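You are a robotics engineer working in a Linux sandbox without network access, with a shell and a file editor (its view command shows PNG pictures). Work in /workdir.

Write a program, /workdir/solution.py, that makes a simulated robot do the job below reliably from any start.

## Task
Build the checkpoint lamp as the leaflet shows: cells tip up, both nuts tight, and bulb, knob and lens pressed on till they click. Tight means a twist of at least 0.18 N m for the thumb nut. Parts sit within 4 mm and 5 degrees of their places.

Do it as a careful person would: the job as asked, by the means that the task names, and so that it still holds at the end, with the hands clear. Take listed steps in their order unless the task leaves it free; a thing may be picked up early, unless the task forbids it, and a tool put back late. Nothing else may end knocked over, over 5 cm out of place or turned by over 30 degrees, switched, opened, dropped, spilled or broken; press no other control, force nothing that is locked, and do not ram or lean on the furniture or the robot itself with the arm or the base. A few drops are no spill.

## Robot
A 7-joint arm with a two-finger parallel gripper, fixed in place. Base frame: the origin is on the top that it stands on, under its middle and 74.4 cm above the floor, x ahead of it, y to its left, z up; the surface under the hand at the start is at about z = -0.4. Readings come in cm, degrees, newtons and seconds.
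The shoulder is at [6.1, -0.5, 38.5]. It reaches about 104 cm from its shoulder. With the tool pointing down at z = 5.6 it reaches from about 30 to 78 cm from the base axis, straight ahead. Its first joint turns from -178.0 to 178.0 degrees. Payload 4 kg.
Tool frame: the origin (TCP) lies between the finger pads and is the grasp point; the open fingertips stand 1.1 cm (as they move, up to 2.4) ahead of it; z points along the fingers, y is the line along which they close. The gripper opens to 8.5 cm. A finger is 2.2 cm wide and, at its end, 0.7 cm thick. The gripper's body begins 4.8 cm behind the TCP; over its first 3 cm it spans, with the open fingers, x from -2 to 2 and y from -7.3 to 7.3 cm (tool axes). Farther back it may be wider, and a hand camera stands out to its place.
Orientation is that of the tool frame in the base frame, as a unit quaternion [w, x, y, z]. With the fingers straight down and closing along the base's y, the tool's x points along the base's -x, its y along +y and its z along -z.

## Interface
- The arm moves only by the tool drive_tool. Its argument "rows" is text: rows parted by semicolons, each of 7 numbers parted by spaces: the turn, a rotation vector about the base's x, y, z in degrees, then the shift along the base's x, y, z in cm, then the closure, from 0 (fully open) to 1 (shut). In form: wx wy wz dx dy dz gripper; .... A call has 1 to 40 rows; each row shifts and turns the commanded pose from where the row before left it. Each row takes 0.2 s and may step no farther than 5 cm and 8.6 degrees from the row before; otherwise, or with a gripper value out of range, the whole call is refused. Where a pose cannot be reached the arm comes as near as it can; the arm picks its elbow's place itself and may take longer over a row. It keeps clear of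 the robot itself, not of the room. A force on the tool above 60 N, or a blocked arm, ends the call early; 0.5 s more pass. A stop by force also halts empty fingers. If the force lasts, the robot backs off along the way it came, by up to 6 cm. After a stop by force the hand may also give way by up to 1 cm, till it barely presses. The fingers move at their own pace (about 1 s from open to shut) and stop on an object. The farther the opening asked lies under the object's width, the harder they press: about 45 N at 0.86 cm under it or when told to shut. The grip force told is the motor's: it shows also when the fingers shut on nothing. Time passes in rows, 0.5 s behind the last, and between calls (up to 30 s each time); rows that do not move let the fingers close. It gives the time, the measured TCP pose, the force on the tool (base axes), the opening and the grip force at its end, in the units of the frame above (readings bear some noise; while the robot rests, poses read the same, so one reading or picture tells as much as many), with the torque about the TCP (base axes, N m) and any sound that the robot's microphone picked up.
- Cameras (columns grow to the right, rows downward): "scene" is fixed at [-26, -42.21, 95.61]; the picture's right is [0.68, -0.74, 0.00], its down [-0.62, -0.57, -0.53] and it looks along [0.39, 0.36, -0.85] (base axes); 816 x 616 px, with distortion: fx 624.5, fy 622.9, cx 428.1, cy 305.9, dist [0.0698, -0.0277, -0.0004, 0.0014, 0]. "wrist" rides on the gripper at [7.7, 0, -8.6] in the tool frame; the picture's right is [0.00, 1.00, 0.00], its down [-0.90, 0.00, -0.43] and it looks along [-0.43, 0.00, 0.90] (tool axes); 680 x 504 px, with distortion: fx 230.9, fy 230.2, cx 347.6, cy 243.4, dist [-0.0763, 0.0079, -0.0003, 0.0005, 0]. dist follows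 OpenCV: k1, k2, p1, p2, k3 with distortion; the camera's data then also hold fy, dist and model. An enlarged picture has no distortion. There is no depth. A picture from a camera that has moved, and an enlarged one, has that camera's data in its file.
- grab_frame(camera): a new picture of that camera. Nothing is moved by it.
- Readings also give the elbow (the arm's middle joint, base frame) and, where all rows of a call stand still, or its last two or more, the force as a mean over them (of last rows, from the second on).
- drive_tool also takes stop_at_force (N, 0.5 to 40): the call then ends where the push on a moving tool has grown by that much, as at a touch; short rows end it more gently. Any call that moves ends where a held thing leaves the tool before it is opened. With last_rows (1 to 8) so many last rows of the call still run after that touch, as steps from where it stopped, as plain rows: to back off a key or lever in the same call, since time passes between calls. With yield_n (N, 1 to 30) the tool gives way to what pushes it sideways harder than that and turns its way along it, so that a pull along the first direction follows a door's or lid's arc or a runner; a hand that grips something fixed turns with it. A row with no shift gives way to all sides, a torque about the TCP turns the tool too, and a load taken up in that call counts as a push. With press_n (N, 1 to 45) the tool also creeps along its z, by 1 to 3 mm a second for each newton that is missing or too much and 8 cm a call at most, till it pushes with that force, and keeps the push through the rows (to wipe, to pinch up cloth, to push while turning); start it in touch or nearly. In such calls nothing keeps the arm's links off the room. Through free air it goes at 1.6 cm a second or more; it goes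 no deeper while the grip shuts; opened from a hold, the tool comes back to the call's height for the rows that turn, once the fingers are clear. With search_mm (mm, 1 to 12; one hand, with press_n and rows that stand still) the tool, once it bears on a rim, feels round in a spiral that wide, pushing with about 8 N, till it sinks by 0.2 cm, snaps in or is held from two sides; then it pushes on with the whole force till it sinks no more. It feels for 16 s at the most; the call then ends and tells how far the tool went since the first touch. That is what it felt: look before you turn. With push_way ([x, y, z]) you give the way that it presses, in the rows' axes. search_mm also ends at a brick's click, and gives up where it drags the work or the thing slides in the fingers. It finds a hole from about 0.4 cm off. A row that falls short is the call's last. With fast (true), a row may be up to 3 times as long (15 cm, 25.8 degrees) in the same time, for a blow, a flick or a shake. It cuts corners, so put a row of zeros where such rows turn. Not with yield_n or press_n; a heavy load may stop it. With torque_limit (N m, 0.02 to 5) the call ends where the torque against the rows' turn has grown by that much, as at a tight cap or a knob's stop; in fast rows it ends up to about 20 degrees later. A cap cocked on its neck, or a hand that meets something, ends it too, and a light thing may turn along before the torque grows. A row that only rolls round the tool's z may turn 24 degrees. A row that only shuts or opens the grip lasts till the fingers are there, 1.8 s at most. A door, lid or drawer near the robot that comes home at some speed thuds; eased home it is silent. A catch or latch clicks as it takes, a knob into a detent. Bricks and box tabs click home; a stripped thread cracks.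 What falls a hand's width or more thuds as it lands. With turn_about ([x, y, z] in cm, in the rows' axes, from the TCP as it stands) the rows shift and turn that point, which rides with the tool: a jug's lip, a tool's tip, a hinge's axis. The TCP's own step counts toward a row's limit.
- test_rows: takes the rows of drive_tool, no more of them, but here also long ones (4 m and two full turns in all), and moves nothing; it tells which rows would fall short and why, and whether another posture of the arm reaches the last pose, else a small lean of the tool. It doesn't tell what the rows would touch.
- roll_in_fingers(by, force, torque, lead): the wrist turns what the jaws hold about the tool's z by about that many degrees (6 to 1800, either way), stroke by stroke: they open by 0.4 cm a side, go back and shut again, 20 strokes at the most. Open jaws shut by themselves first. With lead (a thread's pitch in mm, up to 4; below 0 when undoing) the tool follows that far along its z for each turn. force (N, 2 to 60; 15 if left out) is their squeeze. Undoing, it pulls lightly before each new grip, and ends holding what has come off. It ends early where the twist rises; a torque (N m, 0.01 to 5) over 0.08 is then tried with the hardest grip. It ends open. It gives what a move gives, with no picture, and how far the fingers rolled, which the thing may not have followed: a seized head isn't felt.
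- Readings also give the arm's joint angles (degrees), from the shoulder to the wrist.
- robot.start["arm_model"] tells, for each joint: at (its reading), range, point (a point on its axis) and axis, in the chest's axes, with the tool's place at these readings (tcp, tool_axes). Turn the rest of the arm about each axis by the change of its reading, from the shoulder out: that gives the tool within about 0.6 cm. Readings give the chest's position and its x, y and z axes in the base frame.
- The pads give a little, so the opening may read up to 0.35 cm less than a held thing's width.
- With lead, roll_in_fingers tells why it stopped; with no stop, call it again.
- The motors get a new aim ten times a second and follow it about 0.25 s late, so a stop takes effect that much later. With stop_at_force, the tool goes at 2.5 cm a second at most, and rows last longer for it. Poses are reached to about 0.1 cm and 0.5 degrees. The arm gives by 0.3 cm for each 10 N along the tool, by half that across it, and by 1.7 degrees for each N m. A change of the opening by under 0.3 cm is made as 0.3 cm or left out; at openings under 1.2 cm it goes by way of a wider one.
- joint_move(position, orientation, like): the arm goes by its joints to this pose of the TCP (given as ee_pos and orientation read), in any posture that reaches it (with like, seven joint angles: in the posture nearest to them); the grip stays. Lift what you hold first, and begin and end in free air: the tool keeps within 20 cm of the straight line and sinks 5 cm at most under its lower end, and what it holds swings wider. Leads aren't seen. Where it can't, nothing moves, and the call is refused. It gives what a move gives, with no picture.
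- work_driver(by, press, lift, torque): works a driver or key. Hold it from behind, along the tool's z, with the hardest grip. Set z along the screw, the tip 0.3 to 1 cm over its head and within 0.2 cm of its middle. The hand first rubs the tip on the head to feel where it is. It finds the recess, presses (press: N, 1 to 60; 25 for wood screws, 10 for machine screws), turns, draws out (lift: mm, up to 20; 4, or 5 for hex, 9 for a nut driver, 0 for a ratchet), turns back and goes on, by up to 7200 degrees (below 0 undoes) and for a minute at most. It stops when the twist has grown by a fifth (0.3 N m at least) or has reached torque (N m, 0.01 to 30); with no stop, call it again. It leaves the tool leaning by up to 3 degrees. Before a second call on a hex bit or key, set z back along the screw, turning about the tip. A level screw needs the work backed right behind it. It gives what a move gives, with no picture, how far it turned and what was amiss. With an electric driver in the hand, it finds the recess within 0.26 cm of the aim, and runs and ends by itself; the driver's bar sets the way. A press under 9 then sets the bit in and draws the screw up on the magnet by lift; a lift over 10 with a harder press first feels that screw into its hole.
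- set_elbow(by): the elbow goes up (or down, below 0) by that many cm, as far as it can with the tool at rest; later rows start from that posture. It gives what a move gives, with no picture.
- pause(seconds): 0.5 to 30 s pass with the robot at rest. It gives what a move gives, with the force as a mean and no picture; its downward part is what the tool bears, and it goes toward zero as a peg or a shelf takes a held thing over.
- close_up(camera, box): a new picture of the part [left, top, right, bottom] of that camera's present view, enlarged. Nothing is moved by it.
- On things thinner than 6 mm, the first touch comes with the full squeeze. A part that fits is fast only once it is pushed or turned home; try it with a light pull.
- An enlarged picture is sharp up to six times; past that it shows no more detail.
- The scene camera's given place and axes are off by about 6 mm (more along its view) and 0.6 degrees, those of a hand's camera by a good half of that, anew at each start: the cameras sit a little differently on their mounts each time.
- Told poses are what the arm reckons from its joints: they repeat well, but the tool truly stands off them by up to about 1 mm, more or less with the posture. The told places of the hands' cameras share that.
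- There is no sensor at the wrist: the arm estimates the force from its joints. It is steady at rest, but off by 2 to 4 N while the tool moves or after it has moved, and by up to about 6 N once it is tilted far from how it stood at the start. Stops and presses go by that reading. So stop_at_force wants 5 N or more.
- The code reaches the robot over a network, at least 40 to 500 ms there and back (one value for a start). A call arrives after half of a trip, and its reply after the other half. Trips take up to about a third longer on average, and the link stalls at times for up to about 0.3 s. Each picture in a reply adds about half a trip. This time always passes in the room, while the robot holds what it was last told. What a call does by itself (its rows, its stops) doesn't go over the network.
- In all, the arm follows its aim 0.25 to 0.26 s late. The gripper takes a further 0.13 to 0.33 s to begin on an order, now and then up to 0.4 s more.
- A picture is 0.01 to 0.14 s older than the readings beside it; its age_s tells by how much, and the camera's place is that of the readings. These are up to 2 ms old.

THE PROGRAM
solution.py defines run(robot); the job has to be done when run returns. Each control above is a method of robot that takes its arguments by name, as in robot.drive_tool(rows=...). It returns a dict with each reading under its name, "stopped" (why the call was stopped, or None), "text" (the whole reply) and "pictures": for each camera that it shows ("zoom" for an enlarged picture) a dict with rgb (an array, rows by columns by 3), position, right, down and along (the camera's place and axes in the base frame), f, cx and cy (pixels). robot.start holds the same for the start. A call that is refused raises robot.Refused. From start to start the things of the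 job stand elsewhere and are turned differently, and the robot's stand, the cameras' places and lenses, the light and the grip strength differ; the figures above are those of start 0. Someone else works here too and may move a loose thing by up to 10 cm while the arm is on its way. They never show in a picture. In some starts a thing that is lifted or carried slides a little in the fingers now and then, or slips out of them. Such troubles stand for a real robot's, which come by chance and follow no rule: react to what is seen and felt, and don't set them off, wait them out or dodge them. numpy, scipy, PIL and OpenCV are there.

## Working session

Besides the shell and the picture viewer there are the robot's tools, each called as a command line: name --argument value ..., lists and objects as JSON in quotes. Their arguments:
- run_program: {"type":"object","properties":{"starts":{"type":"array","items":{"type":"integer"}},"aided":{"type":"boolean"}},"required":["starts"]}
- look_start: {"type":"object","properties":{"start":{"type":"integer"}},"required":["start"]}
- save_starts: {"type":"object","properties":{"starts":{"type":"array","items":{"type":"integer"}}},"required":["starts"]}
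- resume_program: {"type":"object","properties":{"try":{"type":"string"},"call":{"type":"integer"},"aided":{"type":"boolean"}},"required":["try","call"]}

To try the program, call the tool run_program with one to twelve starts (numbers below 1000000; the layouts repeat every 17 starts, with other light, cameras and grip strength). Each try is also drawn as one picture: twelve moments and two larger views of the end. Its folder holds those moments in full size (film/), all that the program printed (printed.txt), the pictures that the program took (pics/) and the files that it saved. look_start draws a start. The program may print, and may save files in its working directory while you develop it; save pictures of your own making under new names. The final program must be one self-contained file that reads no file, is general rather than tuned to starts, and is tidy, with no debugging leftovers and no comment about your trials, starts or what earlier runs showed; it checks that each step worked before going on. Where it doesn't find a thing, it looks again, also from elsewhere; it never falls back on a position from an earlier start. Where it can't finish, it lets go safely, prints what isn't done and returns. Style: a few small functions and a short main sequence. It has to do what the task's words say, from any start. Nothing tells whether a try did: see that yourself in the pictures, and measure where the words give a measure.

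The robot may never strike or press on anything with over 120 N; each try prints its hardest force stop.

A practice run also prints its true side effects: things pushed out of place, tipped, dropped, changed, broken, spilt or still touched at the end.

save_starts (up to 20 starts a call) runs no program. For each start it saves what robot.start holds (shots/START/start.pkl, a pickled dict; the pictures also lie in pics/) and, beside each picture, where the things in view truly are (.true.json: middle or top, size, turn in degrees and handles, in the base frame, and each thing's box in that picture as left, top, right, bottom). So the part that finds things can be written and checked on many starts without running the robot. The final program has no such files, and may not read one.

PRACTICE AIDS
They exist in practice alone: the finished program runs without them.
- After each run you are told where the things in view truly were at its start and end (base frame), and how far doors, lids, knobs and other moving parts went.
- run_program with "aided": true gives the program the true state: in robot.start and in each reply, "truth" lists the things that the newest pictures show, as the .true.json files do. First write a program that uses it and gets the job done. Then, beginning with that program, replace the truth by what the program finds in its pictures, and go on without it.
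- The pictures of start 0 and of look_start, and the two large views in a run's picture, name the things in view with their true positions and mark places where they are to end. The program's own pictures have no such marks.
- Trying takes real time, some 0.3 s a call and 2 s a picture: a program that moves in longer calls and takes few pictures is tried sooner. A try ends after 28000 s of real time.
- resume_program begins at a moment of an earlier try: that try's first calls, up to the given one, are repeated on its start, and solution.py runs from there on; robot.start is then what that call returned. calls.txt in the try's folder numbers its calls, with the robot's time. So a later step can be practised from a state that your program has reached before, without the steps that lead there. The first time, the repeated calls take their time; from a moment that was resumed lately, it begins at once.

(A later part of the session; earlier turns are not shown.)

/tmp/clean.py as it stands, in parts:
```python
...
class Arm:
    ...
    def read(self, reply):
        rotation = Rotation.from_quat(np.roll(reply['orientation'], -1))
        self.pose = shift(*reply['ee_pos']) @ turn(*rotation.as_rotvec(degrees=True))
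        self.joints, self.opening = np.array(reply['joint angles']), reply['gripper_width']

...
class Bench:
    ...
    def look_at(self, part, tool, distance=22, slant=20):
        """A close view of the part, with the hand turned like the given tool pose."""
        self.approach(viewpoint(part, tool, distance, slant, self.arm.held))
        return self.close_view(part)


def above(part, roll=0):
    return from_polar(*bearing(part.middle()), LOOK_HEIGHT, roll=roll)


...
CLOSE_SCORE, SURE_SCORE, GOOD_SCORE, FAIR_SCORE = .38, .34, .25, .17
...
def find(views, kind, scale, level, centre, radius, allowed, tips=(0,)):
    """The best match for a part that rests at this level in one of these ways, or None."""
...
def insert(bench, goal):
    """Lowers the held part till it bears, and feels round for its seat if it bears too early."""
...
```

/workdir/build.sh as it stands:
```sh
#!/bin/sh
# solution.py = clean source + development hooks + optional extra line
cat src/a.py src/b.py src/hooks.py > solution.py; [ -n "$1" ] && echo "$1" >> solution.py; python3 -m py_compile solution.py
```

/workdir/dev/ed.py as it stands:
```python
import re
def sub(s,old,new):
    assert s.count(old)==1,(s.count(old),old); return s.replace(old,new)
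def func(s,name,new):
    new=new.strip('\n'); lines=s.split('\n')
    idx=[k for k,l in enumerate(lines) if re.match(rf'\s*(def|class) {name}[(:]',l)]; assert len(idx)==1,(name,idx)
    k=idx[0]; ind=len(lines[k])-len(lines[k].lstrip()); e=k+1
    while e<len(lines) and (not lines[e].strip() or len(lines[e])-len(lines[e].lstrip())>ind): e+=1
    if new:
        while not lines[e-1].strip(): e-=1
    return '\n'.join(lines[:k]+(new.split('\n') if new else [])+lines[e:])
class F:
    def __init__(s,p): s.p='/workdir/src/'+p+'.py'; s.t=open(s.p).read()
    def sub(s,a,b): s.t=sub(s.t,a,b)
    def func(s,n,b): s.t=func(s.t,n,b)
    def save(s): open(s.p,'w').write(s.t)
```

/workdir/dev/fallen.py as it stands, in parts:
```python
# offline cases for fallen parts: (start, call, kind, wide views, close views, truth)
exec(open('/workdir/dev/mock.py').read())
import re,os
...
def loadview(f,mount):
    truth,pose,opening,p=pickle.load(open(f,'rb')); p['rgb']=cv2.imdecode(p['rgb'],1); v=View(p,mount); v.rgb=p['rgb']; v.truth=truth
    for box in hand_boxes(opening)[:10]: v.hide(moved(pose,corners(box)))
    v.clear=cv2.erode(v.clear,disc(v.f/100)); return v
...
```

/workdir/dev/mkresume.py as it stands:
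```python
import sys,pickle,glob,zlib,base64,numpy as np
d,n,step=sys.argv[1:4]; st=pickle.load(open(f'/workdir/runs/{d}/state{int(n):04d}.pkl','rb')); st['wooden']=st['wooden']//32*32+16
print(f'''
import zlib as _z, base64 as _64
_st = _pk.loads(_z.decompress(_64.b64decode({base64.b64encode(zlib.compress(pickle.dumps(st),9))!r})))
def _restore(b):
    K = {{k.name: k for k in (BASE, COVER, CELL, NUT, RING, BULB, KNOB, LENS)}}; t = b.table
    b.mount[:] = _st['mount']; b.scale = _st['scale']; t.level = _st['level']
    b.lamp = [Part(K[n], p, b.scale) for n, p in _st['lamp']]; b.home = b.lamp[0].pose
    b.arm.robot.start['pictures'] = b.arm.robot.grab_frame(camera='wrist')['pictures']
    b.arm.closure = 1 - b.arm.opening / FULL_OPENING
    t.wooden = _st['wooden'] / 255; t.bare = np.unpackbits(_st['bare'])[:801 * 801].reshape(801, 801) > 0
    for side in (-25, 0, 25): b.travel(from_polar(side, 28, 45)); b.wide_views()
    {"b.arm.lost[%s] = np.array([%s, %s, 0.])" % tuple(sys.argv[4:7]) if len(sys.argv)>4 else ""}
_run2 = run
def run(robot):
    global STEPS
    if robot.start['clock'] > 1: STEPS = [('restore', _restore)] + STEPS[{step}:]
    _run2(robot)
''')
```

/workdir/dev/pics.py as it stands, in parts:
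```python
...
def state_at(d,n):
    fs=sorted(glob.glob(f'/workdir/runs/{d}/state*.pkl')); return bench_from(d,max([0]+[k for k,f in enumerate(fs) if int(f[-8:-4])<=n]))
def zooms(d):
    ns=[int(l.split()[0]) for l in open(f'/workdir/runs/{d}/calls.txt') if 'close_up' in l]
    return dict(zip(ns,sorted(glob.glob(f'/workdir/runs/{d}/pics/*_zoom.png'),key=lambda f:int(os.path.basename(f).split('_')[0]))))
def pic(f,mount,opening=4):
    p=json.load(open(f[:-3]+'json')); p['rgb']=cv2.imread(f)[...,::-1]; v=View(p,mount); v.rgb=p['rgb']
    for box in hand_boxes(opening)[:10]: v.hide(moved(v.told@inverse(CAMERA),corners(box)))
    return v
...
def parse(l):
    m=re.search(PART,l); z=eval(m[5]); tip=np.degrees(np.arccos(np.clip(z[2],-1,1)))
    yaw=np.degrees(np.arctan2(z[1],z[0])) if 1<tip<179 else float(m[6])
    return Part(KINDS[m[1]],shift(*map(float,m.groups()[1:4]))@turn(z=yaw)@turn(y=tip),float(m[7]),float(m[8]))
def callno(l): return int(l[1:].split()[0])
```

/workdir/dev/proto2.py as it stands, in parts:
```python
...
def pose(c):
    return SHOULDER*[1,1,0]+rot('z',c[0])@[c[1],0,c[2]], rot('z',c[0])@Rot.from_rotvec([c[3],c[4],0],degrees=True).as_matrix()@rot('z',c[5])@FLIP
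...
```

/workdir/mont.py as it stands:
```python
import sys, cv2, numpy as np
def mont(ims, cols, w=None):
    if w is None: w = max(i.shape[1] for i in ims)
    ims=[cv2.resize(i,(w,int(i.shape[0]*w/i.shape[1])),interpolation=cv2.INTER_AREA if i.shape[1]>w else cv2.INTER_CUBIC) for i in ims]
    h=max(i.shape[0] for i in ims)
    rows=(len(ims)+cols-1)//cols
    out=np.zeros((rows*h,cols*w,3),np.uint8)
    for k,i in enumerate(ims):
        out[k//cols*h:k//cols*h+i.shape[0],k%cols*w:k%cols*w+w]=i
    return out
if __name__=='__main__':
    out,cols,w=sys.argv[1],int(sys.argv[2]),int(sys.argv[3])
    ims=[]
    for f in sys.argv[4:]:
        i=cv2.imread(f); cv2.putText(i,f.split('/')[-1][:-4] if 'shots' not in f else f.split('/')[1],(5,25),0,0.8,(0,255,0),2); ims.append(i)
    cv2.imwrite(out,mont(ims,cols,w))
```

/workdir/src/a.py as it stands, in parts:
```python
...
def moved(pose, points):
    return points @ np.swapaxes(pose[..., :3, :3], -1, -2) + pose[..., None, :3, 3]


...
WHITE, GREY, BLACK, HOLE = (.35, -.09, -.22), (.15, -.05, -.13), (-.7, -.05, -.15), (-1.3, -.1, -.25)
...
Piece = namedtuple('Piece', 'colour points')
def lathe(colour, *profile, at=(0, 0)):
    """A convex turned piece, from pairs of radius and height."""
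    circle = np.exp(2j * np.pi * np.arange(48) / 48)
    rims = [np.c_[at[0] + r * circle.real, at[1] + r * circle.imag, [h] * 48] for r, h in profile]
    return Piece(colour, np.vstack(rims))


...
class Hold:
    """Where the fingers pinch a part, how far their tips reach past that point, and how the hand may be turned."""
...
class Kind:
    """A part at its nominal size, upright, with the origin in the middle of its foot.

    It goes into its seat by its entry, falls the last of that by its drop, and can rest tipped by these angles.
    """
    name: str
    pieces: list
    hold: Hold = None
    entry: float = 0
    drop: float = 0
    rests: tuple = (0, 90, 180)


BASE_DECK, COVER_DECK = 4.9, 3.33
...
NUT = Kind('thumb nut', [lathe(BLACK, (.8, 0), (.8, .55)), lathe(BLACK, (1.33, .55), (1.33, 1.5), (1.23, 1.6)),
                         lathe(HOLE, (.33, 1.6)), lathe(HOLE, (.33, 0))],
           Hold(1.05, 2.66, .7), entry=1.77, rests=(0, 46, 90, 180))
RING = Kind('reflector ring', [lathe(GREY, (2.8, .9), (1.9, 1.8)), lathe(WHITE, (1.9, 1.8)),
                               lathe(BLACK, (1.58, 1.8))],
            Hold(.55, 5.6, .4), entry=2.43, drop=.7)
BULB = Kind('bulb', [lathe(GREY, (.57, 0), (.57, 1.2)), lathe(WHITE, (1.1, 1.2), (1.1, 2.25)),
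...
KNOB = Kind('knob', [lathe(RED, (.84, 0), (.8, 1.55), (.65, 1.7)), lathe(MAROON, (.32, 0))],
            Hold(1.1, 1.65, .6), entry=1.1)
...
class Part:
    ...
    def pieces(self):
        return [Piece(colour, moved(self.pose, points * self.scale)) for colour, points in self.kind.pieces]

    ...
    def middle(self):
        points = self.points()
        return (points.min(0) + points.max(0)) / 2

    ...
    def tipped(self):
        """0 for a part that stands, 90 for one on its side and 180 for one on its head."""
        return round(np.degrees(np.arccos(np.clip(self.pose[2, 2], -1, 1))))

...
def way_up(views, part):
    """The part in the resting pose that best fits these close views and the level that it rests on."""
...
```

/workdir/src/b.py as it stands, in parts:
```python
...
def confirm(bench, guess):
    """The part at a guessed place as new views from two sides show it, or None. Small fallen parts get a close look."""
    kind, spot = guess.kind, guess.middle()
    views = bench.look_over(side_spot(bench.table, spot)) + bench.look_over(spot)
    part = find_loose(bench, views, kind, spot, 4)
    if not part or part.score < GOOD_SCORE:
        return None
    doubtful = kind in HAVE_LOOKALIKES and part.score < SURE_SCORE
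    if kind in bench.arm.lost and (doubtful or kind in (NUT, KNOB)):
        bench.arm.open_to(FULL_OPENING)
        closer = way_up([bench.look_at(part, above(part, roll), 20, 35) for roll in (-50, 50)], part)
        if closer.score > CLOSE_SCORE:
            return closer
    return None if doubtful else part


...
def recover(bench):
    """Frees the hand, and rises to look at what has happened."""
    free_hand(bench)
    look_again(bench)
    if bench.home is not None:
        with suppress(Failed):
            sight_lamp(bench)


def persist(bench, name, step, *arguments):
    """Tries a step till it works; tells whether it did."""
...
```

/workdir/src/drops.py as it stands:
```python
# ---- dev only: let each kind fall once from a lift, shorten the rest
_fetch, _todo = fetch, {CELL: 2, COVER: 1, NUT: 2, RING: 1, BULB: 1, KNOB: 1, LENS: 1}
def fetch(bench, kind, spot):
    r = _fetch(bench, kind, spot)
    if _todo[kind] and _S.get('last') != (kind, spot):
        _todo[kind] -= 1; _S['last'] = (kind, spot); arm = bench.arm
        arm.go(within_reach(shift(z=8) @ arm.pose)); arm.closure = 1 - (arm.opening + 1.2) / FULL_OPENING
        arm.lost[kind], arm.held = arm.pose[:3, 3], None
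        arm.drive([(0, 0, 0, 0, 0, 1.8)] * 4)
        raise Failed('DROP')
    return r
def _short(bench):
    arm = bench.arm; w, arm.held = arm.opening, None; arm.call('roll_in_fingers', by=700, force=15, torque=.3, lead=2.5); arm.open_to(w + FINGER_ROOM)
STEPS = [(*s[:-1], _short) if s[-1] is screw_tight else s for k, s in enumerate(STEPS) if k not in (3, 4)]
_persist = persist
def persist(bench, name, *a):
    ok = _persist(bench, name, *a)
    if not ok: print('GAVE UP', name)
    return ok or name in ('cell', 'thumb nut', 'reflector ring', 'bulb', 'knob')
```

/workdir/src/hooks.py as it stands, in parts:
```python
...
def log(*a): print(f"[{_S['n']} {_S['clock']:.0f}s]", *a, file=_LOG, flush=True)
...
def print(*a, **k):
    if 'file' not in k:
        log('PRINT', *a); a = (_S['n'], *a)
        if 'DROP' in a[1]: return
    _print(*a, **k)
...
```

```bash
cd /workdir && python3 - <<'E'
import sys; sys.path.insert(0,'/workdir/dev')
from ed import *
a=F('a')
a.sub('''    It goes into its seat by its entry, falls the last of that by its drop, and can rest tipped by these angles.
''','''    It goes into its seat by its entry, falls the last of that by its drop, and can rest tipped by these angles.
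    The pieces of its underside show only when it is tipped.
''')
a.sub('''    rests: tuple = (0, 90, 180)
''','''    rests: tuple = (0, 90, 180)
    underside: tuple = ()
''')
a.sub('''            Hold(.55, 5.6, .4), entry=2.43, drop=.7)''','''            Hold(.55, 5.6, .4), entry=2.43, drop=.7, underside=(lathe(WHITE, (2.8, 0)), lathe(BLACK, (1.72, 0))))''')
a.sub('''        return [Piece(colour, moved(self.pose, points * self.scale)) for colour, points in self.kind.pieces]''','''        pieces = (*self.kind.pieces, *self.kind.underside) if self.pose[2, 2] < .9 else self.kind.pieces
        return [Piece(colour, moved(self.pose, points * self.scale)) for colour, points in pieces]''')
a.save()
b=F('b')
b.sub("(doubtful or kind in (NUT, KNOB))","(doubtful or kind in (NUT, KNOB, RING))")
b.save()
E
cat dev/fallen.py | head -40
```

```text
# offline cases for fallen parts: (start, call, kind, wide views, close views, truth)
exec(open('/workdir/dev/mock.py').read())
import re,os
NAMES={COVER:'lamp cover',CELL:'lamp cell',NUT:'thumb nut',RING:'reflector ring',BULB:'plug-in bulb',KNOB:'switch knob',LENS:'amber lens'}
def loadview(f,mount):
    truth,pose,opening,p=pickle.load(open(f,'rb')); p['rgb']=cv2.imdecode(p['rgb'],1); v=View(p,mount); v.rgb=p['rgb']; v.truth=truth
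    for box in hand_boxes(opening)[:10]: v.hide(moved(pose,corners(box)))
    v.clear=cv2.erode(v.clear,disc(v.f/100)); return v
def cases(run):
    for d in sorted(glob.glob(f'/workdir/runs/{run}_start*')):
        L=open(d+'/log.txt').read().split('\n'); fs=sorted(glob.glob(d+'/view*.pkl')); b=bench_from(os.path.basename(d),0); seen=[]
        for k,l in enumerate(L):
            m=re.match(r'\[(\d+) .*find_loose (.*) -> <',l)
            if not m: continue
            n=int(m[1]); f=f'{d}/view{n:04d}.pkl'; kind=KINDS[m[2]]
            if f not in fs or f'{d}/view{n-1:04d}.pkl' in fs or fs.index(f)<5 or not any('fit <'+kind.name in x for x in L[k-2:k]): continue
            i=fs.index(f)
            if int(fs[i-2][-8:-4])-int(fs[i-3][-8:-4])!=1: continue
            vs=[loadview(g,b.mount) for g in fs[i-1:i+1]]
            ts=[t for t in vs[1].truth+vs[0].truth if t['name']==NAMES[kind]]
            if not ts: continue
            t=min(ts,key=lambda t:length(vs[1].project(np.array([t['centre']]))-(340,250)))
            if any(length(np.subtract(t['centre'],s))<.3 for s in seen): continue
            seen.append(t['centre']); yield d.split('start')[-1],n,kind,b,[loadview(g,b.mount) for g in fs[i-5:i-1]],vs,t
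def crop(v,t,part=None,size=150):
    c=np.array([t['centre']]); u=v.project(c)[0]; z=size/(1.5*length(t['size'])*v.f/length(c[0]-v.eye()))
    im=cv2.warpAffine(np.ascontiguousarray(v.rgb[...,::-1]),np.array([[z,0,size/2-z*u[0]],[0,z,size/2-z*u[1]]]),(size,size),flags=cv2.INTER_CUBIC)
    im=np.uint8(255*(im/255)**.65)
    if part:
        for p in part.pieces(): cv2.polylines(im,[np.int32(cv2.convexHull(np.float32((v.project(p.points)-u)*z+size/2))*16)],True,(0,255,0),1,cv2.LINE_AA,4)
    return im
def sheet(ims,cols):
    ims=list(ims)+[ims[0]*0]*(-len(ims)%cols); cv2.imwrite('/workdir/m.png',np.vstack([np.hstack(ims[k:k+cols]) for k in range(0,len(ims),cols)]))
```

```bash
cd /workdir && ./build.sh && python3 dev/mkresume.py 034_start342 472 9 RING 3 28 >> solution.py && cat >> solution.py <<'E'
STEPS = STEPS[:10]
E
python3 -m py_compile solution.py
```

```text
(no output)
```

resume_program --try "034_start342" --call 472 --aided true

```text
start 342: the program ran to its end; ended at 1399 s after 151 calls; force stops 0; side effects: none; picture: runs/038_start342/film.png
truly, at the start (base frame, cm): lamp base middle [39.2, 0.2, 4.0], turned -32.0 degrees; lamp cell middle [56.2, 3.4, 2.1], turned 15.0 degrees; lamp cell middle [62.1, -17.8, 2.1], turned -68.0 degrees; lamp cell middle [51.3, 8.8, 2.1], turned -135.0 degrees; lamp cell middle [60.9, -1.1, 2.1], turned 14.0 degrees; lamp cover middle [25.0, 34.1, 2.0], turned -21.0 degrees; reflector ring middle [7.6, 28.7, 0.2], turned -136.0 degrees; thumb nut middle [42.1, 17.5, 0.1], turned -166.0 degrees; thumb nut middle [16.0, 3.8, 0.1], turned 87.0 degrees; plug-in bulb middle [54.0, -17.5, 0.4], turned -94.0 degrees; amber lens middle [53.1, -40.4, 4.0], turned -45.0 degrees; switch knob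 middle [37.2, 23.5, 0.1], turned 77.0 degrees; leaflet middle [64.9, 17.9, 12.1], turned -44.0 degrees
truly, at the end (base frame, cm): lamp base middle [39.2, 0.1, 4.0], turned -32.0 degrees; lamp cell middle [56.2, 3.4, 2.1], turned 15.0 degrees; lamp cell middle [57.5, 8.6, 0.9], turned -92.0 degrees; lamp cover middle [39.2, 0.2, 6.7], turned -32.0 degrees; reflector ring middle [39.3, 0.2, 8.0], turned 88.0 degrees; thumb nut middle [32.9, 4.1, 8.2], turned -87.0 degrees; thumb nut middle [45.5, -3.8, 8.2], turned 64.0 degrees; plug-in bulb middle [53.4, -16.8, 0.3], turned -157.0 degrees; amber lens middle [53.1, -40.4, 4.0], turned -45.0 degrees; switch knob middle [37.2, 23.5, 0.1], turned 77.0 degrees
20 reflector ring: the arm was stopped on its way
149 The lamp is built.
```

```bash
cd /workdir && grep -n "PRINT\|LOCATED\|cheapest\|way_up\|measure" runs/038_start342/log.txt | cut -c1-190; python3 mont.py m.png 5 320 runs/038_start342/fit*ring*
```

```text
12:[20 1142s]    . joint  [10.37, 30.46, 24.88] F [0.6, 0.2, 0.3] Tz -0.26 w 8.51 q [83, 13, -3, 126, 7, 39, 14] stops so far: 1 / stopped: the arm was blocked (arm near the robot's body); t
14:[20 1142s] PRINT reflector ring: the arm was stopped on its way
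34:[42 1186s] way_up <reflector ring [ 2.78 28.37  1.03] z[0.0, 0.0, -1.0] yaw180.0 s0.932 sc0.33>
36:[42 1186s]   LOCATED reflector ring tipped 180 score 0.40 true reflector ring tilt 180 off [-0.07 -0.1  -0.06]
38:[42 1186s] cheapest -> none
39:[42 1186s] cheapest -> <plan 78.2 [97.0, 29.0, 2.0, -3.0, 15.0, 13.0] [52.0, 37.0, 2.0, -6.0, 14.0, 23.0]>
47:[48 1201s]   measure reflector ring score 0.17
78:[82 1266s] way_up <reflector ring [28.77 29.08  1.03] z[0.0, 0.0, -1.0] yaw180.0 s0.932 sc0.54>
80:[82 1266s]   LOCATED reflector ring tipped 180 score 0.54 true reflector ring tilt 180 off [-0.07  0.02  0.01]
82:[82 1266s] cheapest -> none
83:[82 1266s] cheapest -> <plan 40.9 [53.0, 38.0, 2.0, -37.0, 34.0, 47.0] [50.0, 41.0, 3.0, 38.0, -46.0, 40.0]>
88:[86 1277s]   measure reflector ring score 0.27
123:[125 1360s] way_up <reflector ring [31.88 32.06 -0.64] z[0.0, 0.0, 1.0] yaw0.0 s0.932 sc0.56>
125:[125 1360s]   LOCATED reflector ring tipped 0 score 0.56 true reflector ring tilt 0 off [-0.08 -0.06 -0.41]
127:[125 1360s] cheapest -> <plan 0.3 [51.0, 41.0, 2.0, -0.0, -0.0, 9.0] [0.0, 33.0, 10.0, -0.0, 0.0, -13.0]>
128:[125 1360s] cheapest -> <plan 8.0 [51.0, 41.0, 2.0, -0.0, -0.0, 9.0] [52.0, 37.0, 2.0, -0.0, -0.0, 8.0]>
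132:[128 1368s]   measure reflector ring score 0.58
158:[147 1395s]   measure reflector ring score 0.55
162:[149 1399s] PRINT The lamp is built.
```

```bash
cd /workdir && sed -n 8,13p runs/038_start342/log.txt | cut -c1-330; cat > dev/t70.py <<'E'
exec(open('/workdir/dev/pics.py').read())
import sys
for d in sorted(sum([glob.glob(f'/workdir/runs/{r}_start*') for r in sys.argv[1:]],[])):
    d=os.path.basename(d); z=zooms(d); ns=sorted(z)
    if not glob.glob(f'/workdir/runs/{d}/state*'): continue
    first=0
    for l in open(f'/workdir/runs/{d}/log.txt'):
        if 'locate reflector ring -> <' not in l: continue
        n=callno(l); p=parse(l); b=state_at(d,n)
        fs=[f for f in sorted(glob.glob(f'/workdir/runs/{d}/view*.pkl')) if int(f[-8:-4])<=n]
        if d[:3] in ('037','038'):
            vs=[loadview(f,b.mount) for f in fs[-6:]]; vs=[v for v in vs if v.f<420][-4:]
        else: vs=[pic(z[k],b.mount) for k in [k for k in ns if k<=n][-4:]]
        r=[find(vs,RING,b.scale,b.table.level,p.middle(),4,None,[t]) for t in (0,90,180)]
        print(d,n,p.tipped(),[round(float(x.score),2) if x else None for x in r])
E
python3 dev/t70.py 037 038 036 034 032
```

```text
[13 1136s]    . joint  [14.25, 33.0, 30.0] F [0.6, 1.2, 1.0] Tz -0.13 w 7.15 q [73, 8, -3, 120, 1, 46, 0] 
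[16 1138s]    . joint  [6.81, 32.83, 29.98] F [0.4, 2.3, 0.1] Tz -0.15 w 7.15 q [85, 8, -3, 119, 0, 49, 8] 
[18 1138s] find_loose reflector ring -> <reflector ring [ 2.79 28.4   1.1 ] z[0.0, 0.0, -1.0] yaw180.0 s0.932 sc0.41>
[19 1140s]    . drive 1 [6.86, 32.83, 29.98] F [0.5, 2.2, 0.3] Tz -0.15 w 8.51 q [85, 8, -3, 119, 0, 49, 8] 
[20 1142s]    . joint  [10.37, 30.46, 24.88] F [0.6, 0.2, 0.3] Tz -0.26 w 8.51 q [83, 13, -3, 126, 7, 39, 14] stops so far: 1 / stopped: the arm was blocked (arm near the robot's body); the commanded pose is now the measured one
[20 1142s] locate FAILED the arm was stopped on its way
032_start314 483 0 [0.45, 0.12, 0.42]
032_start325 368 0 [0.51, 0.1, 0.31]
032_start326 382 0 [0.53, 0.08, 0.29]
032_start327 394 0 [0.49, 0.07, 0.23]
032_start328 397 0 [0.51, 0.08, 0.29]
032_start329 376 0 [0.45, 0.09, 0.25]
032_start333 397 0 [0.5, 0.08, 0.26]
032_start334 390 0 [0.52, 0.11, 0.28]
032_start335 419 0 [0.39, 0.08, 0.23]
032_start338 356 0 [0.46, 0.09, 0.35]
034_start341 512 0 [0.47, 0.08, 0.27]
034_start341 537 0 [0.43, 0.09, 0.25]
034_start342 455 0 [0.42, 0.1, 0.27]
034_start342 479 180 [0.22, 0.13, 0.39]
034_start342 493 180 [0.23, 0.13, 0.41]
034_start342 507 180 [0.21, 0.15, 0.4]
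034_start342 521 180 [0.21, 0.13, 0.39]
034_start342 535 180 [0.22, 0.13, 0.4]
034_start342 549 180 [0.22, 0.12, 0.4]
034_start342 563 180 [0.23, 0.12, 0.41]
034_start342 577 180 [0.24, 0.12, 0.41]
034_start342 591 180 [0.23, 0.11, 0.39]
034_start343 449 0 [0.54, 0.07, 0.29]
034_start343 472 0 [0.54, 0.09, 0.27]
034_start344 583 0 [0.52, 0.06, 0.22]
034_start344 612 0 [0.49, 0.07, 0.22]
034_start345 518 0 [0.51, 0.08, 0.29]
034_start345 538 0 [0.51, 0.09, 0.27]
034_start345 562 0 [0.47, 0.1, 0.27]
034_start347 690 0 [0.46, 0.06, 0.28]
034_start347 714 0 [0.48, 0.07, 0.27]
034_start351 582 0 [0.5, 0.06, 0.28]
034_start351 606 0 [0.5, 0.09, 0.28]
034_start352 752 0 [0.48, 0.09, 0.27]
034_start352 777 0 [0.45, 0.11, 0.38]
036_start357 429 0 [0.41, 0.1, 0.23]
036_start358 395 0 [0.45, 0.08, 0.27]
036_start359 372 0 [0.49, 0.11, 0.34]
036_start359 396 0 [0.49, 0.08, 0.26]
036_start360 364 0 [0.55, 0.09, 0.29]
036_start363 366 0 [0.48, 0.09, 0.25]
036_start366 372 0 [0.55, 0.11, 0.33]
036_start367 389 0 [0.47, 0.09, 0.26]
036_start369 399 0 [0.52, 0.09, 0.29]
036_start371 364 0 [0.44, 0.07, 0.22]
036_start372 381 0 [0.58, 0.13, 0.43]
037_start342 18 180 [0.23, 0.12, 0.41]
037_start342 48 0 [0.34, 0.09, 0.43]
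038_start342 42 180 [0.22, 0.13, 0.4]
038_start342 82 180 [0.33, 0.09, 0.42]
038_start342 125 0 [0.48, 0.08, 0.3]
```

```bash
cd /workdir && python3 - <<'E'
import sys; sys.path.insert(0,'/workdir/dev')
from ed import *
b=F('b')
b.sub('''        closer = way_up([bench.look_at(part, above(part, roll), 20, 35) for roll in (-50, 50)], part)
        if closer.score > CLOSE_SCORE:
            return closer
''','''        with suppress(Failed):
            closer = way_up([bench.look_at(part, above(part, roll), 20, 35) for roll in (-50, 50)], part)
            if closer.score > CLOSE_SCORE:
                return closer
''')
b.save()
E
cat > dev/t71.py <<'E'
exec(open('/workdir/dev/pics.py').read())
import sys
for d in sorted(sum([glob.glob(f'/workdir/runs/{r}_start*') for r in sys.argv[1:]],[])):
    d=os.path.basename(d); z=zooms(d); ns=sorted(z)
    for l in open(f'/workdir/runs/{d}/log.txt'):
        if 'fit <reflector ring' not in l: continue
        n=callno(l); p=parse(l); b=state_at(d,n)
        if p.pose[2,3]>3 or n not in z: continue
        r=way_up([pic(z[n],b.mount,6.4)],p)
        print(d,n,r.tipped(),round(float(r.score),2),end=' | ')
E
python3 dev/t71.py 036 034 032 031
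```

```text
031_start306 437 0 0.58 | Traceback (most recent call last):
  File "/workdir/dev/t71.py", line 4, in <module>
    d=os.path.basename(d); z=zooms(d); ns=sorted(z)
                             ~~~~~^^^
  File "<string>", line 6, in zooms
FileNotFoundError: [Errno 2] No such file or directory: '/workdir/runs/031_start314/calls.txt'
```

```bash
cd /workdir && python3 dev/t71.py 036 034 032 029 028
```

```text
028_start0 418 0 0.66 | 028_start274 336 0 0.5 | 028_start277 343 0 0.66 | 028_start278 310 0 0.59 | 028_start279 554 0 0.61 | 028_start284 359 0 0.52 | 028_start288 359 0 0.58 | 028_start291 358 0 0.49 | 028_start294 339 0 0.62 | 028_start296 358 0 0.59 | 028_start301 368 0 0.54 | 028_start305 354 0 0.61 | 029_start307 362 0 0.6 | 029_start309 316 0 0.57 | 029_start310 433 0 0.57 | 029_start313 363 0 0.59 | 029_start316 348 0 0.6 | 029_start319 361 0 0.65 | 029_start320 321 90 0.08 | 029_start321 342 0 0.54 | 029_start322 338 0 0.65 | 032_start314 488 0 0.5 | 032_start325 373 0 0.58 | 032_start326 386 0 0.6 | 032_start327 399 0 0.6 | 032_start328 401 0 0.62 | 032_start329 380 0 0.57 | 032_start333 402 0 0.6 | 032_start334 394 0 0.62 | 032_start335 423 0 0.5 | 032_start338 361 0 0.49 | 034_start341 516 0 0.47 | 034_start341 541 90 0.02 | 034_start342 459 0 0.5 | 034_start343 453 0 0.64 | 034_start343 476 0 0.63 | 034_start344 589 0 0.55 | 034_start344 617 0 0.54 | 034_start345 522 90 -0.0 | 034_start345 542 0 0.61 | 034_start345 566 0 0.63 | 034_start347 694 0 0.6 | 034_start347 718 0 0.6 | 034_start351 586 0 0.58 | 034_start351 610 0 0.58 | 034_start352 756 0 0.55 | 034_start352 782 0 0.58 | 036_start357 434 0 0.62 | 036_start358 399 0 0.58 | 036_start359 376 0 0.53 | 036_start359 400 0 0.61 | 036_start360 368 0 0.62 | 036_start363 370 0 0.58 | 036_start366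 378 0 0.58 | 036_start367 394 0 0.56 | 036_start369 404 0 0.55 | 036_start371 368 0 0.59 | 036_start372 386 0 0.56 | 
```

```bash
cd /workdir; mkdir -p old/v13 && cp src/a.py src/b.py old/v13/; ./build.sh "$(cat src/drops.py)"
```

```text
(no output)
```

run_program --starts '[374,378,379,381,382,385,387,390]' --aided true

```text
start 374: the program ran to its end; ended at 2410 s after 1047 calls; force stops 0; side effects: none; picture: runs/039_start374/film.png
truly, at the start (base frame, cm): lamp base middle [27.7, -8.7, 4.3], turned -108.0 degrees; lamp cell middle [14.2, -32.8, 2.4], turned -26.0 degrees; lamp cell middle [33.2, -48.2, 2.4], turned -16.0 degrees; lamp cell middle [32.6, -26.6, 2.4], turned 71.0 degrees; lamp cell middle [19.9, -23.8, 2.4], turned -54.0 degrees; lamp cover middle [39.9, 19.9, 2.3], turned -133.0 degrees; reflector ring middle [20.6, 35.7, 0.5], turned 48.0 degrees; thumb nut middle [14.2, 12.0, 0.4], turned -17.0 degrees; thumb nut middle [18.9, 20.2, 0.4], turned 76.0 degrees; plug-in bulb middle [1.6, -27.9, 0.6], turned 34.0 degrees; amber lens middle [23.9, -34.7, 4.3], turned 117.0 degrees; switch knob middle [41.6, 2.4, 0.4], turned -164.0 degrees; leaflet middle [51.9, -17.6, 12.4], turned -97.0 degrees
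truly, at the end (base frame, cm): lamp base middle [30.0, -9.5, 4.3], turned -111.0 degrees; lamp cell middle [17.8, -36.8, 1.2], turned 42.0 degrees; lamp cell middle [27.4, -27.2, 1.2], turned 97.0 degrees; lamp cover middle [30.0, -9.6, 7.0], turned 69.0 degrees; thumb nut middle [27.3, -16.5, 8.7], turned -46.0 degrees; thumb nut middle [32.6, -2.5, 8.7], turned -95.0 degrees; amber lens middle [30.0, -9.6, 12.2], turned -159.0 degrees; switch knob middle [35.7, -6.2, 8.3], turned 149.0 degrees; leaflet middle [51.9, -17.6, 12.4], turned -97.0 degrees
1047 The lamp is built.

start 378: the program ran to its end; ended at 3720 s after 1281 calls; force stops 0; side effects: cl lens on the floor; picture: runs/039_start378/film.png
truly, at the start (base frame, cm): lamp base middle [28.4, -16.4, 4.3], turned -104.0 degrees; lamp cell middle [0.5, -35.8, 2.3], turned 174.0 degrees; lamp cell middle [29.8, -34.0, 2.3], turned 46.0 degrees; lamp cell middle [13.0, -47.4, 2.3], turned 160.0 degrees; lamp cell middle [21.4, -38.3, 2.3], turned -130.0 degrees; lamp cover middle [41.9, 6.2, 2.2], turned -105.0 degrees; reflector ring middle [39.1, 24.0, 0.2], turned -110.0 degrees; thumb nut middle [28.4, 21.8, 0.1], turned 87.0 degrees; thumb nut middle [25.6, 12.0, 0.1], turned -83.0 degrees; plug-in bulb middle [13.7, -40.5, 0.4], turned -16.0 degrees; amber lens middle [32.0, -59.3, 4.3], turned 93.0 degrees; switch knob middle [51.2, 7.9, 0.1], turned 127.0 degrees; bulb block middle [18.3, -52.8, 0.4], turned -105.0 degrees; leaflet middle [52.6, -23.8, 13.3], turned -105.0 degrees
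truly, at the end (base frame, cm): lamp base middle [29.5, -17.1, 4.3], turned -107.0 degrees; lamp cell middle [13.0, -47.4, 2.3], turned 160.0 degrees; lamp cell middle [19.0, -43.6, 0.9], turned 155.0 degrees; lamp cover middle [29.4, -17.2, 7.1], turned -107.0 degrees; reflector ring middle [29.5, -17.2, 8.5], turned -134.0 degrees; thumb nut middle [27.1, -24.7, 8.7], turned -112.0 degrees; thumb nut middle [31.8, -9.6, 8.7], turned -103.0 degrees; plug-in bulb middle [29.4, -17.2, 11.5], turned -98.0 degrees; switch knob middle [23.7, -21.1, 8.5], turned 172.0 degrees; leaflet middle [54.9, -23.8, 13.3], turned -113.0 degrees
317 thumb nut: it is no longer where it was seen
404 thumb nut: the arm did not get there
1061 lens: it is nowhere to be seen
1088 lens: it is nowhere to be seen
1115 lens: it is nowhere to be seen
1140 lens: it is nowhere to be seen
1168 lens: it is nowhere to be seen
1195 lens: it is nowhere to be seen
1223 lens: it is nowhere to be seen
1250 lens: it is nowhere to be seen
1278 lens: it is nowhere to be seen
1278 GAVE UP lens
1281 Not done: lens

start 379: the program ran to its end; ended at 2476 s after 1055 calls; force stops 0; side effects: none; picture: runs/039_start379/film.png
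truly, at the start (base frame, cm): lamp base middle [35.2, 4.3, 4.1], turned -87.0 degrees; lamp cell middle [30.0, -14.8, 2.1], turned 12.0 degrees; lamp cell middle [34.9, -26.8, 2.1], turned -178.0 degrees; lamp cell middle [28.2, -45.9, 2.1], turned -71.0 degrees; lamp cell middle [23.0, -28.7, 2.1], turned -167.0 degrees; lamp cover middle [37.2, 34.2, 2.0], turned 8.0 degrees; reflector ring middle [11.3, 37.8, 0.0], turned -124.0 degrees; thumb nut middle [16.4, 4.2, -0.1], turned -8.0 degrees; thumb nut middle [35.8, 21.7, -0.1], turned 78.0 degrees; plug-in bulb middle [35.5, -15.5, 0.2], turned 76.0 degrees; amber lens middle [44.2, -27.6, 4.1], turned -13.0 degrees; switch knob middle [22.5, 1.1, 0.0], turned 75.0 degrees; bulb block middle [34.0, -35.4, 0.2], turned -82.0 degrees; leaflet middle [57.5, 4.3, 13.5], turned -82.0 degrees
truly, at the end (base frame, cm): lamp base middle [35.2, 4.2, 4.1], turned -87.0 degrees; lamp cell middle [31.4, -18.9, 0.8], turned 16.0 degrees; lamp cell middle [25.4, -49.3, 0.8], turned -42.0 degrees; lamp cover middle [35.1, 4.2, 6.9], turned 93.0 degrees; reflector ring middle [35.0, 4.2, 8.3], turned 148.0 degrees; thumb nut middle [35.6, -3.6, 8.5], turned 21.0 degrees; thumb nut middle [34.8, 12.1, 8.5], turned -134.0 degrees; plug-in bulb middle [35.1, 4.2, 11.2], turned 140.0 degrees; amber lens middle [65.5, -33.8, 3.8], turned 171.0 degrees; switch knob middle [39.0, 9.8, 8.2], turned -128.0 degrees; leaflet middle [57.5, 4.3, 13.5], turned -82.0 degrees
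910 lens: it is nowhere to be seen
943 lens: the hand cannot get at it
958 lens: the hand cannot get at it
973 lens: the hand cannot get at it
988 lens: the hand cannot get at it
1003 lens: the hand cannot get at it
1018 lens: the hand cannot get at it
1033 lens: the hand cannot get at it
1048 lens: the hand cannot get at it
1048 GAVE UP lens
1052 Not done: lens

start 381: the program ran to its end; ended at 3191 s after 1359 calls; force stops 0; side effects: none; picture: runs/039_start381/film.png
truly, at the start (base frame, cm): lamp base middle [31.7, -3.6, 4.1], turned 93.0 degrees; lamp cell middle [38.3, -40.8, 2.2], turned -31.0 degrees; lamp cell middle [24.1, -47.7, 2.2], turned 130.0 degrees; lamp cell middle [18.0, -18.6, 2.2], turned 67.0 degrees; lamp cover middle [39.2, 31.5, 2.1], turned 76.0 degrees; reflector ring middle [21.9, 26.8, 0.1], turned -119.0 degrees; thumb nut middle [14.9, 7.1, 0.0], turned -38.0 degrees; thumb nut middle [25.3, 41.2, 0.0], turned 173.0 degrees; amber lens middle [30.7, -25.4, 4.1], turned -42.0 degrees; switch knob middle [21.4, 16.8, 0.1], turned 32.0 degrees; leaflet middle [54.1, -5.4, 13.4], turned -94.0 degrees
truly, at the end (base frame, cm): lamp base middle [32.4, -2.7, 4.1], turned 88.0 degrees; lamp cell middle [42.4, -36.7, 0.8], turned -43.0 degrees; lamp cell middle [7.2, -19.5, 0.8], turned -8.0 degrees; lamp cover middle [32.3, -2.7, 7.0], turned 87.0 degrees; reflector ring middle [32.2, -2.6, 8.4], turned 178.0 degrees; thumb nut middle [32.0, -10.6, 8.7], turned -4.0 degrees; thumb nut middle [32.7, 5.2, 8.7], turned -168.0 degrees; plug-in bulb middle [32.3, -2.7, 11.4], turned -171.0 degrees; amber lens middle [12.7, -26.5, 4.1], turned -136.0 degrees; switch knob middle [36.8, 2.5, 8.4], turned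 -4.0 degrees; leaflet middle [54.1, -5.4, 13.4], turned -94.0 degrees
316 thumb nut: it is no longer where it was seen
956 lens: the arm did not get there
1002 lens: the arm did not get there
1035 lens: it is no longer where it was seen
1069 lens: it is nowhere to be seen
1127 lens: the arm did not get there
1194 lens: the arm did not get there
1240 lens: the arm did not get there
1291 lens: the arm did not get there
1340 lens: the arm did not get there
1340 GAVE UP lens
1357 Not done: lens

start 382: the program ran to its end; ended at 2481 s after 995 calls; force stops 0; side effects: cl block was pushed out of place; picture: runs/039_start382/film.png
truly, at the start (base frame, cm): lamp base middle [28.6, -10.1, 4.5], turned -89.0 degrees; lamp cell middle [16.1, -17.4, 2.6], turned 0.0 degrees; lamp cell middle [44.0, -14.3, 2.6], turned 14.0 degrees; lamp cell middle [19.0, -33.6, 2.6], turned 177.0 degrees; lamp cell middle [17.8, -41.6, 2.6], turned 66.0 degrees; lamp cover middle [39.3, 18.5, 2.5], turned -93.0 degrees; reflector ring middle [18.0, 21.2, 0.6], turned -58.0 degrees; thumb nut middle [40.4, -1.8, 0.5], turned 94.0 degrees; thumb nut middle [20.0, 29.1, 0.5], turned -35.0 degrees; plug-in bulb middle [23.5, -50.6, 0.8], turned 96.0 degrees; amber lens middle [30.2, -33.5, 4.5], turned 20.0 degrees; switch knob middle [19.8, 6.6, 0.6], turned 22.0 degrees; bulb block middle [29.2, -46.6, 2.6], turned -91.0 degrees
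truly, at the end (base frame, cm): lamp base middle [30.8, -13.0, 4.5], turned -102.0 degrees; lamp cell middle [10.5, -41.9, 1.3], turned 150.0 degrees; lamp cell middle [18.3, -46.9, 1.4], turned 5.0 degrees; lamp cover middle [30.8, -12.8, 7.3], turned 79.0 degrees; reflector ring middle [30.8, -12.9, 8.6], turned -104.0 degrees; thumb nut middle [29.3, -20.4, 8.9], turned 1.0 degrees; thumb nut middle [32.3, -5.6, 8.9], turned -101.0 degrees; plug-in bulb middle [30.8, -12.8, 11.4], turned 68.0 degrees; amber lens middle [56.2, -34.9, 4.0], turned 8.0 degrees; switch knob middle [35.8, -8.5, 8.6], turned 9.0 degrees; leaflet middle [57.6, -10.7, 12.5], turned -89.0 degrees
478 thumb nut: it slipped out of the fingers
509 thumb nut: it slipped out of the fingers
851 lens: the arm did not get there
895 lens: the hand met something beside it
913 lens: the hand cannot get at it
926 lens: the hand cannot get at it
939 lens: the hand cannot get at it
952 lens: the hand cannot get at it
965 lens: the hand cannot get at it
978 lens: the hand cannot get at it
991 lens: the hand cannot get at it
991 GAVE UP lens
995 Not done: lens

start 385: the program ran to its end; ended at 1995 s after 909 calls; force stops 0; side effects: none; picture: runs/039_start385/film.png
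truly, at the start (base frame, cm): lamp base middle [34.3, 10.2, 4.7], turned 82.0 degrees; lamp cell middle [37.6, -39.0, 2.7], turned 37.0 degrees; lamp cell middle [52.3, -29.8, 2.7], turned -61.0 degrees; lamp cell middle [27.4, -20.3, 2.7], turned -114.0 degrees; lamp cell middle [11.5, -17.8, 2.7], turned 15.0 degrees; lamp cover middle [29.6, 49.0, 2.6], turned 93.0 degrees; reflector ring middle [4.0, 47.0, 0.7], turned 155.0 degrees; thumb nut middle [24.9, 29.9, 0.6], turned -119.0 degrees; thumb nut middle [38.5, 28.8, 0.6], turned -177.0 degrees; plug-in bulb middle [26.9, -13.1, 0.9], turned 132.0 degrees; amber lens middle [40.4, -9.0, 4.7], turned 95.0 degrees; switch knob middle [16.3, 31.6, 0.6], turned 173.0 degrees; leaflet middle [56.7, 17.5, 13.7], turned -76.0 degrees
truly, at the end (base frame, cm): lamp base middle [34.3, 10.2, 4.7], turned 82.0 degrees; lamp cell middle [46.1, -37.5, 1.4], turned -15.0 degrees; lamp cell middle [6.5, -17.1, 1.4], turned 83.0 degrees; lamp cover middle [34.3, 10.1, 7.5], turned 81.0 degrees; thumb nut middle [35.5, 17.9, 9.2], turned 82.0 degrees; thumb nut middle [33.2, 2.5, 9.2], turned 155.0 degrees; amber lens middle [34.3, 10.1, 12.8], turned -83.0 degrees; switch knob middle [39.3, 14.7, 8.8], turned -81.0 degrees; leaflet middle [56.7, 17.5, 13.7], turned -76.0 degrees
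55 cell: it is no longer where it was seen
901 The lamp is built.

start 387: the program ran to its end; ended at 2204 s after 968 calls; force stops 0; side effects: none; picture: runs/039_start387/film.png
truly, at the start (base frame, cm): lamp base middle [25.5, 12.6, 4.8], turned -95.0 degrees; lamp cell middle [28.8, -10.5, 2.9], turned 164.0 degrees; lamp cell middle [10.4, -25.4, 2.9], turned 81.0 degrees; lamp cell middle [23.8, -4.9, 2.9], turned 18.0 degrees; lamp cover middle [33.8, 37.2, 2.8], turned -89.0 degrees; reflector ring middle [16.0, 42.3, 0.8], turned -14.0 degrees; thumb nut middle [22.1, 31.0, 0.7], turned -119.0 degrees; thumb nut middle [6.8, 32.4, 0.7], turned -60.0 degrees; plug-in bulb middle [38.6, -27.3, 1.0], turned 110.0 degrees; amber lens middle [37.8, -10.1, 4.8], turned 164.0 degrees; switch knob middle [49.6, 33.3, 0.7], turned 117.0 degrees; leaflet middle [54.8, 6.8, 12.3], turned -90.0 degrees
truly, at the end (base frame, cm): lamp base middle [29.2, 12.0, 4.8], turned -74.0 degrees; lamp cell middle [28.8, -10.5, 2.9], turned 164.0 degrees; lamp cell middle [17.1, -37.2, 1.5], turned 3.0 degrees; lamp cover middle [29.0, 12.0, 7.7], turned 106.0 degrees; thumb nut middle [31.4, 4.4, 9.5], turned -111.0 degrees; thumb nut middle [27.0, 19.5, 9.5], turned -79.0 degrees; amber lens middle [29.0, 12.0, 13.1], turned -19.0 degrees; switch knob middle [31.6, 18.3, 9.0], turned 91.0 degrees; leaflet middle [58.5, 6.5, 12.3], turned -87.0 degrees
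162 cell: it is no longer where it was seen
185 cell: it is no longer where it was seen
622 bulb: it is no longer where it was seen
962 The lamp is built.

start 390: the program ran to its end; ended at 2143 s after 905 calls; force stops 0; side effects: none; picture: runs/039_start390/film.png
truly, at the start (base frame, cm): lamp base middle [31.2, -0.9, 3.8], turned -81.0 degrees; lamp cell middle [25.3, -28.3, 1.9], turned 8.0 degrees; lamp cell middle [49.6, -30.6, 1.9], turned 171.0 degrees; lamp cell middle [31.4, -46.7, 1.9], turned 2.0 degrees; lamp cover middle [39.5, 25.6, 1.8], turned -93.0 degrees; reflector ring middle [16.8, 29.3, -0.1], turned -68.0 degrees; thumb nut middle [28.8, 18.9, -0.2], turned -17.0 degrees; thumb nut middle [28.2, 26.7, -0.2], turned -12.0 degrees; plug-in bulb middle [18.3, -22.4, 0.1], turned -39.0 degrees; amber lens middle [36.6, -25.3, 3.8], turned 77.0 degrees; switch knob middle [44.6, -7.1, -0.1], turned 144.0 degrees; leaflet middle [58.7, -4.3, 11.8], turned -93.0 degrees; battery pack middle [43.4, 50.8, 3.5], turned -93.0 degrees
truly, at the end (base frame, cm): lamp base middle [32.8, -0.9, 3.8], turned -87.0 degrees; lamp cell middle [13.8, -37.8, 0.6], turned 167.0 degrees; lamp cell middle [44.6, -30.8, 0.6], turned 90.0 degrees; lamp cover middle [32.6, -1.0, 6.6], turned 93.0 degrees; thumb nut middle [33.2, -8.5, 8.3], turned -53.0 degrees; thumb nut middle [32.3, 6.7, 8.3], turned -170.0 degrees; amber lens middle [32.6, -1.0, 11.8], turned 111.0 degrees; switch knob middle [36.4, 4.5, 7.9], turned -87.0 degrees; leaflet middle [58.7, -4.3, 11.8], turned -93.0 degrees
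905 The lamp is built.
```

```bash
cd /workdir; ls -d runs/0{19,21,24,28,29,31,32,36}_start* | wc -l; grep -h "PRINT.*slipped" runs/0{19,21,24,28,29,31,32,36}_start*/log.txt | sed 's/.*PRINT //' | sort | uniq -c; grep -l "PRINT lens.*slipped" runs/0*/log.txt; for s in 381; do grep -n "PRINT\|LOCATED\|cheapest\|TOUCH" runs/039_start$s/log.txt | awk -F'[][ ]' '$2>880 && $2<1010' | cut -c1-210; done
```

```text
80
      8 cell: it slipped out of the fingers
      1 cover: it slipped out of the fingers
      5 lens: it slipped out of the fingers
      1 reflector ring: it slipped out of the fingers
      6 thumb nut: it slipped out of the fingers
runs/021_start208/log.txt
runs/021_start216/log.txt
runs/028_start279/log.txt
runs/028_start288/log.txt
runs/031_start336/log.txt
1067:[885 2007s]    . drive 11 stop_a=6 [36.54, 2.29, 10.4] F [-0.5, -0.9, 0.8] Tz 0.09 w 1.61 q [-34, 45, -36, 142, -52, -16, 107] stopped in row 9: TOUCH
1068:[886 2008s]    . drive 5 stop_a=6 [36.57, 2.29, 10.4] F [0.5, 0.2, 1.3] Tz 0.05 w 1.61 q [-34, 45, -36, 142, -52, -16, 107] stopped in row 3: TOUCH
1078:[895 2027s]    . drive 8 stop_a=6 [36.74, 2.46, 11.72] F [0.1, -0.1, 0.1] Tz 0.11 w 0.0 q [4, 34, 0, 133, 3, 13, 77] stopped in row 7: TOUCH
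1079:[896 2028s]    . drive 4 stop_a=6 [36.76, 2.48, 11.72] F [-2.2, -0.1, 0.9] Tz 0.06 w 0.0 q [4, 34, -1, 132, 3, 13, 77] stopped in row 3: TOUCH
1099:[911 2050s]   LOCATED lens tipped 0 score 0.59 true amber lens tilt 0 off [ 0.14  0.06 -0.15]
1100:[911 2050s] cheapest -> <plan 0.0 [-46.0, 35.0, 10.0, -0.0, 0.0, -4.0] [-6.0, 26.0, 18.0, -0.0, -0.0, 3.0]>
1101:[911 2050s] cheapest -> <plan 8.0 [-46.0, 35.0, 10.0, -0.0, 0.0, -4.0] [-52.0, 32.0, 10.0, -0.0, -0.0, 7.0]>
1113:[920 2064s] PRINT lens: DROP
1130:[937 2105s]   LOCATED lens tipped 141 score 0.28 true amber lens tilt 180 off [-0.36 -1.35 -0.83]
1131:[937 2105s] cheapest -> none
1132:[937 2105s] cheapest -> <plan 40.0 RIM [-67.0, 28.0, 8.0, 3.0, 3.0, -40.0] [56.0, 36.0, 4.0, -52.0, -18.0, 109.0]>
1154:[955 2151s]    . drive 20 stop_a=10 [26.09, 30.19, 6.8] F [0.3, -2.5, 0.2] Tz 0.36 w 0.43 q [93, 66, -5, 117, 72, 58, -4] stopped in row 20: TOUCH
1155:[956 2152s]    . drive 1 stop_a=10 [26.05, 30.18, 6.74] F [0.9, -1.8, 1.0] Tz 0.2 w 0.43 q [93, 66, -5, 116, 72, 59, -5] stopped in row 1: TOUCH
1156:[956 2152s] PRINT lens: the arm did not get there
1167:[967 2180s]    . drive 18 stop_a=6 [16.99, -26.14, 8.5] F [-0.2, -2.0, 0.5] Tz 0.04 w 0.43 q [-71, 40, -2, 135, -7, 8, -30] stopped in row 12: TOUCH
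1168:[968 2181s]    . drive 8 stop_a=6 [16.99, -26.13, 8.49] F [-0.8, -0.8, 1.2] Tz 0.01 w 0.43 q [-71, 40, -2, 135, -7, 8, -30] stopped in row 3: TOUCH
1185:[984 2217s]   LOCATED lens tipped 141 score 0.36 true amber lens tilt 180 off [ 0.07 -1.23 -0.83]
1186:[984 2217s] cheapest -> none
1187:[984 2217s] cheapest -> <plan 43.0 RIM [-83.0, 26.0, 8.0, 0.0, 4.0, -6.0] [60.0, 44.0, 4.0, -53.0, -14.0, 105.0]>
1207:[1001 2261s]    . drive 21 stop_a=10 [28.22, 38.02, 6.8] F [-0.5, -3.0, -0.1] Tz 0.44 w 0.43 q [94, 66, 3, 102, 63, 57, 14] stopped in row 21: TOUCH
1208:[1002 2262s]    . drive 1 stop_a=10 [28.19, 38.01, 6.79] F [1.8, -2.1, 1.8] Tz 0.33 w 0.43 q [94, 66, 3, 102, 63, 57, 14] stopped in row 1: TOUCH
1209:[1002 2262s] PRINT lens: the arm did not get therels: cannot access 'runs/019_start*': No such file or directory
grep: runs/019_start*/log.txt: No such file or directory
```

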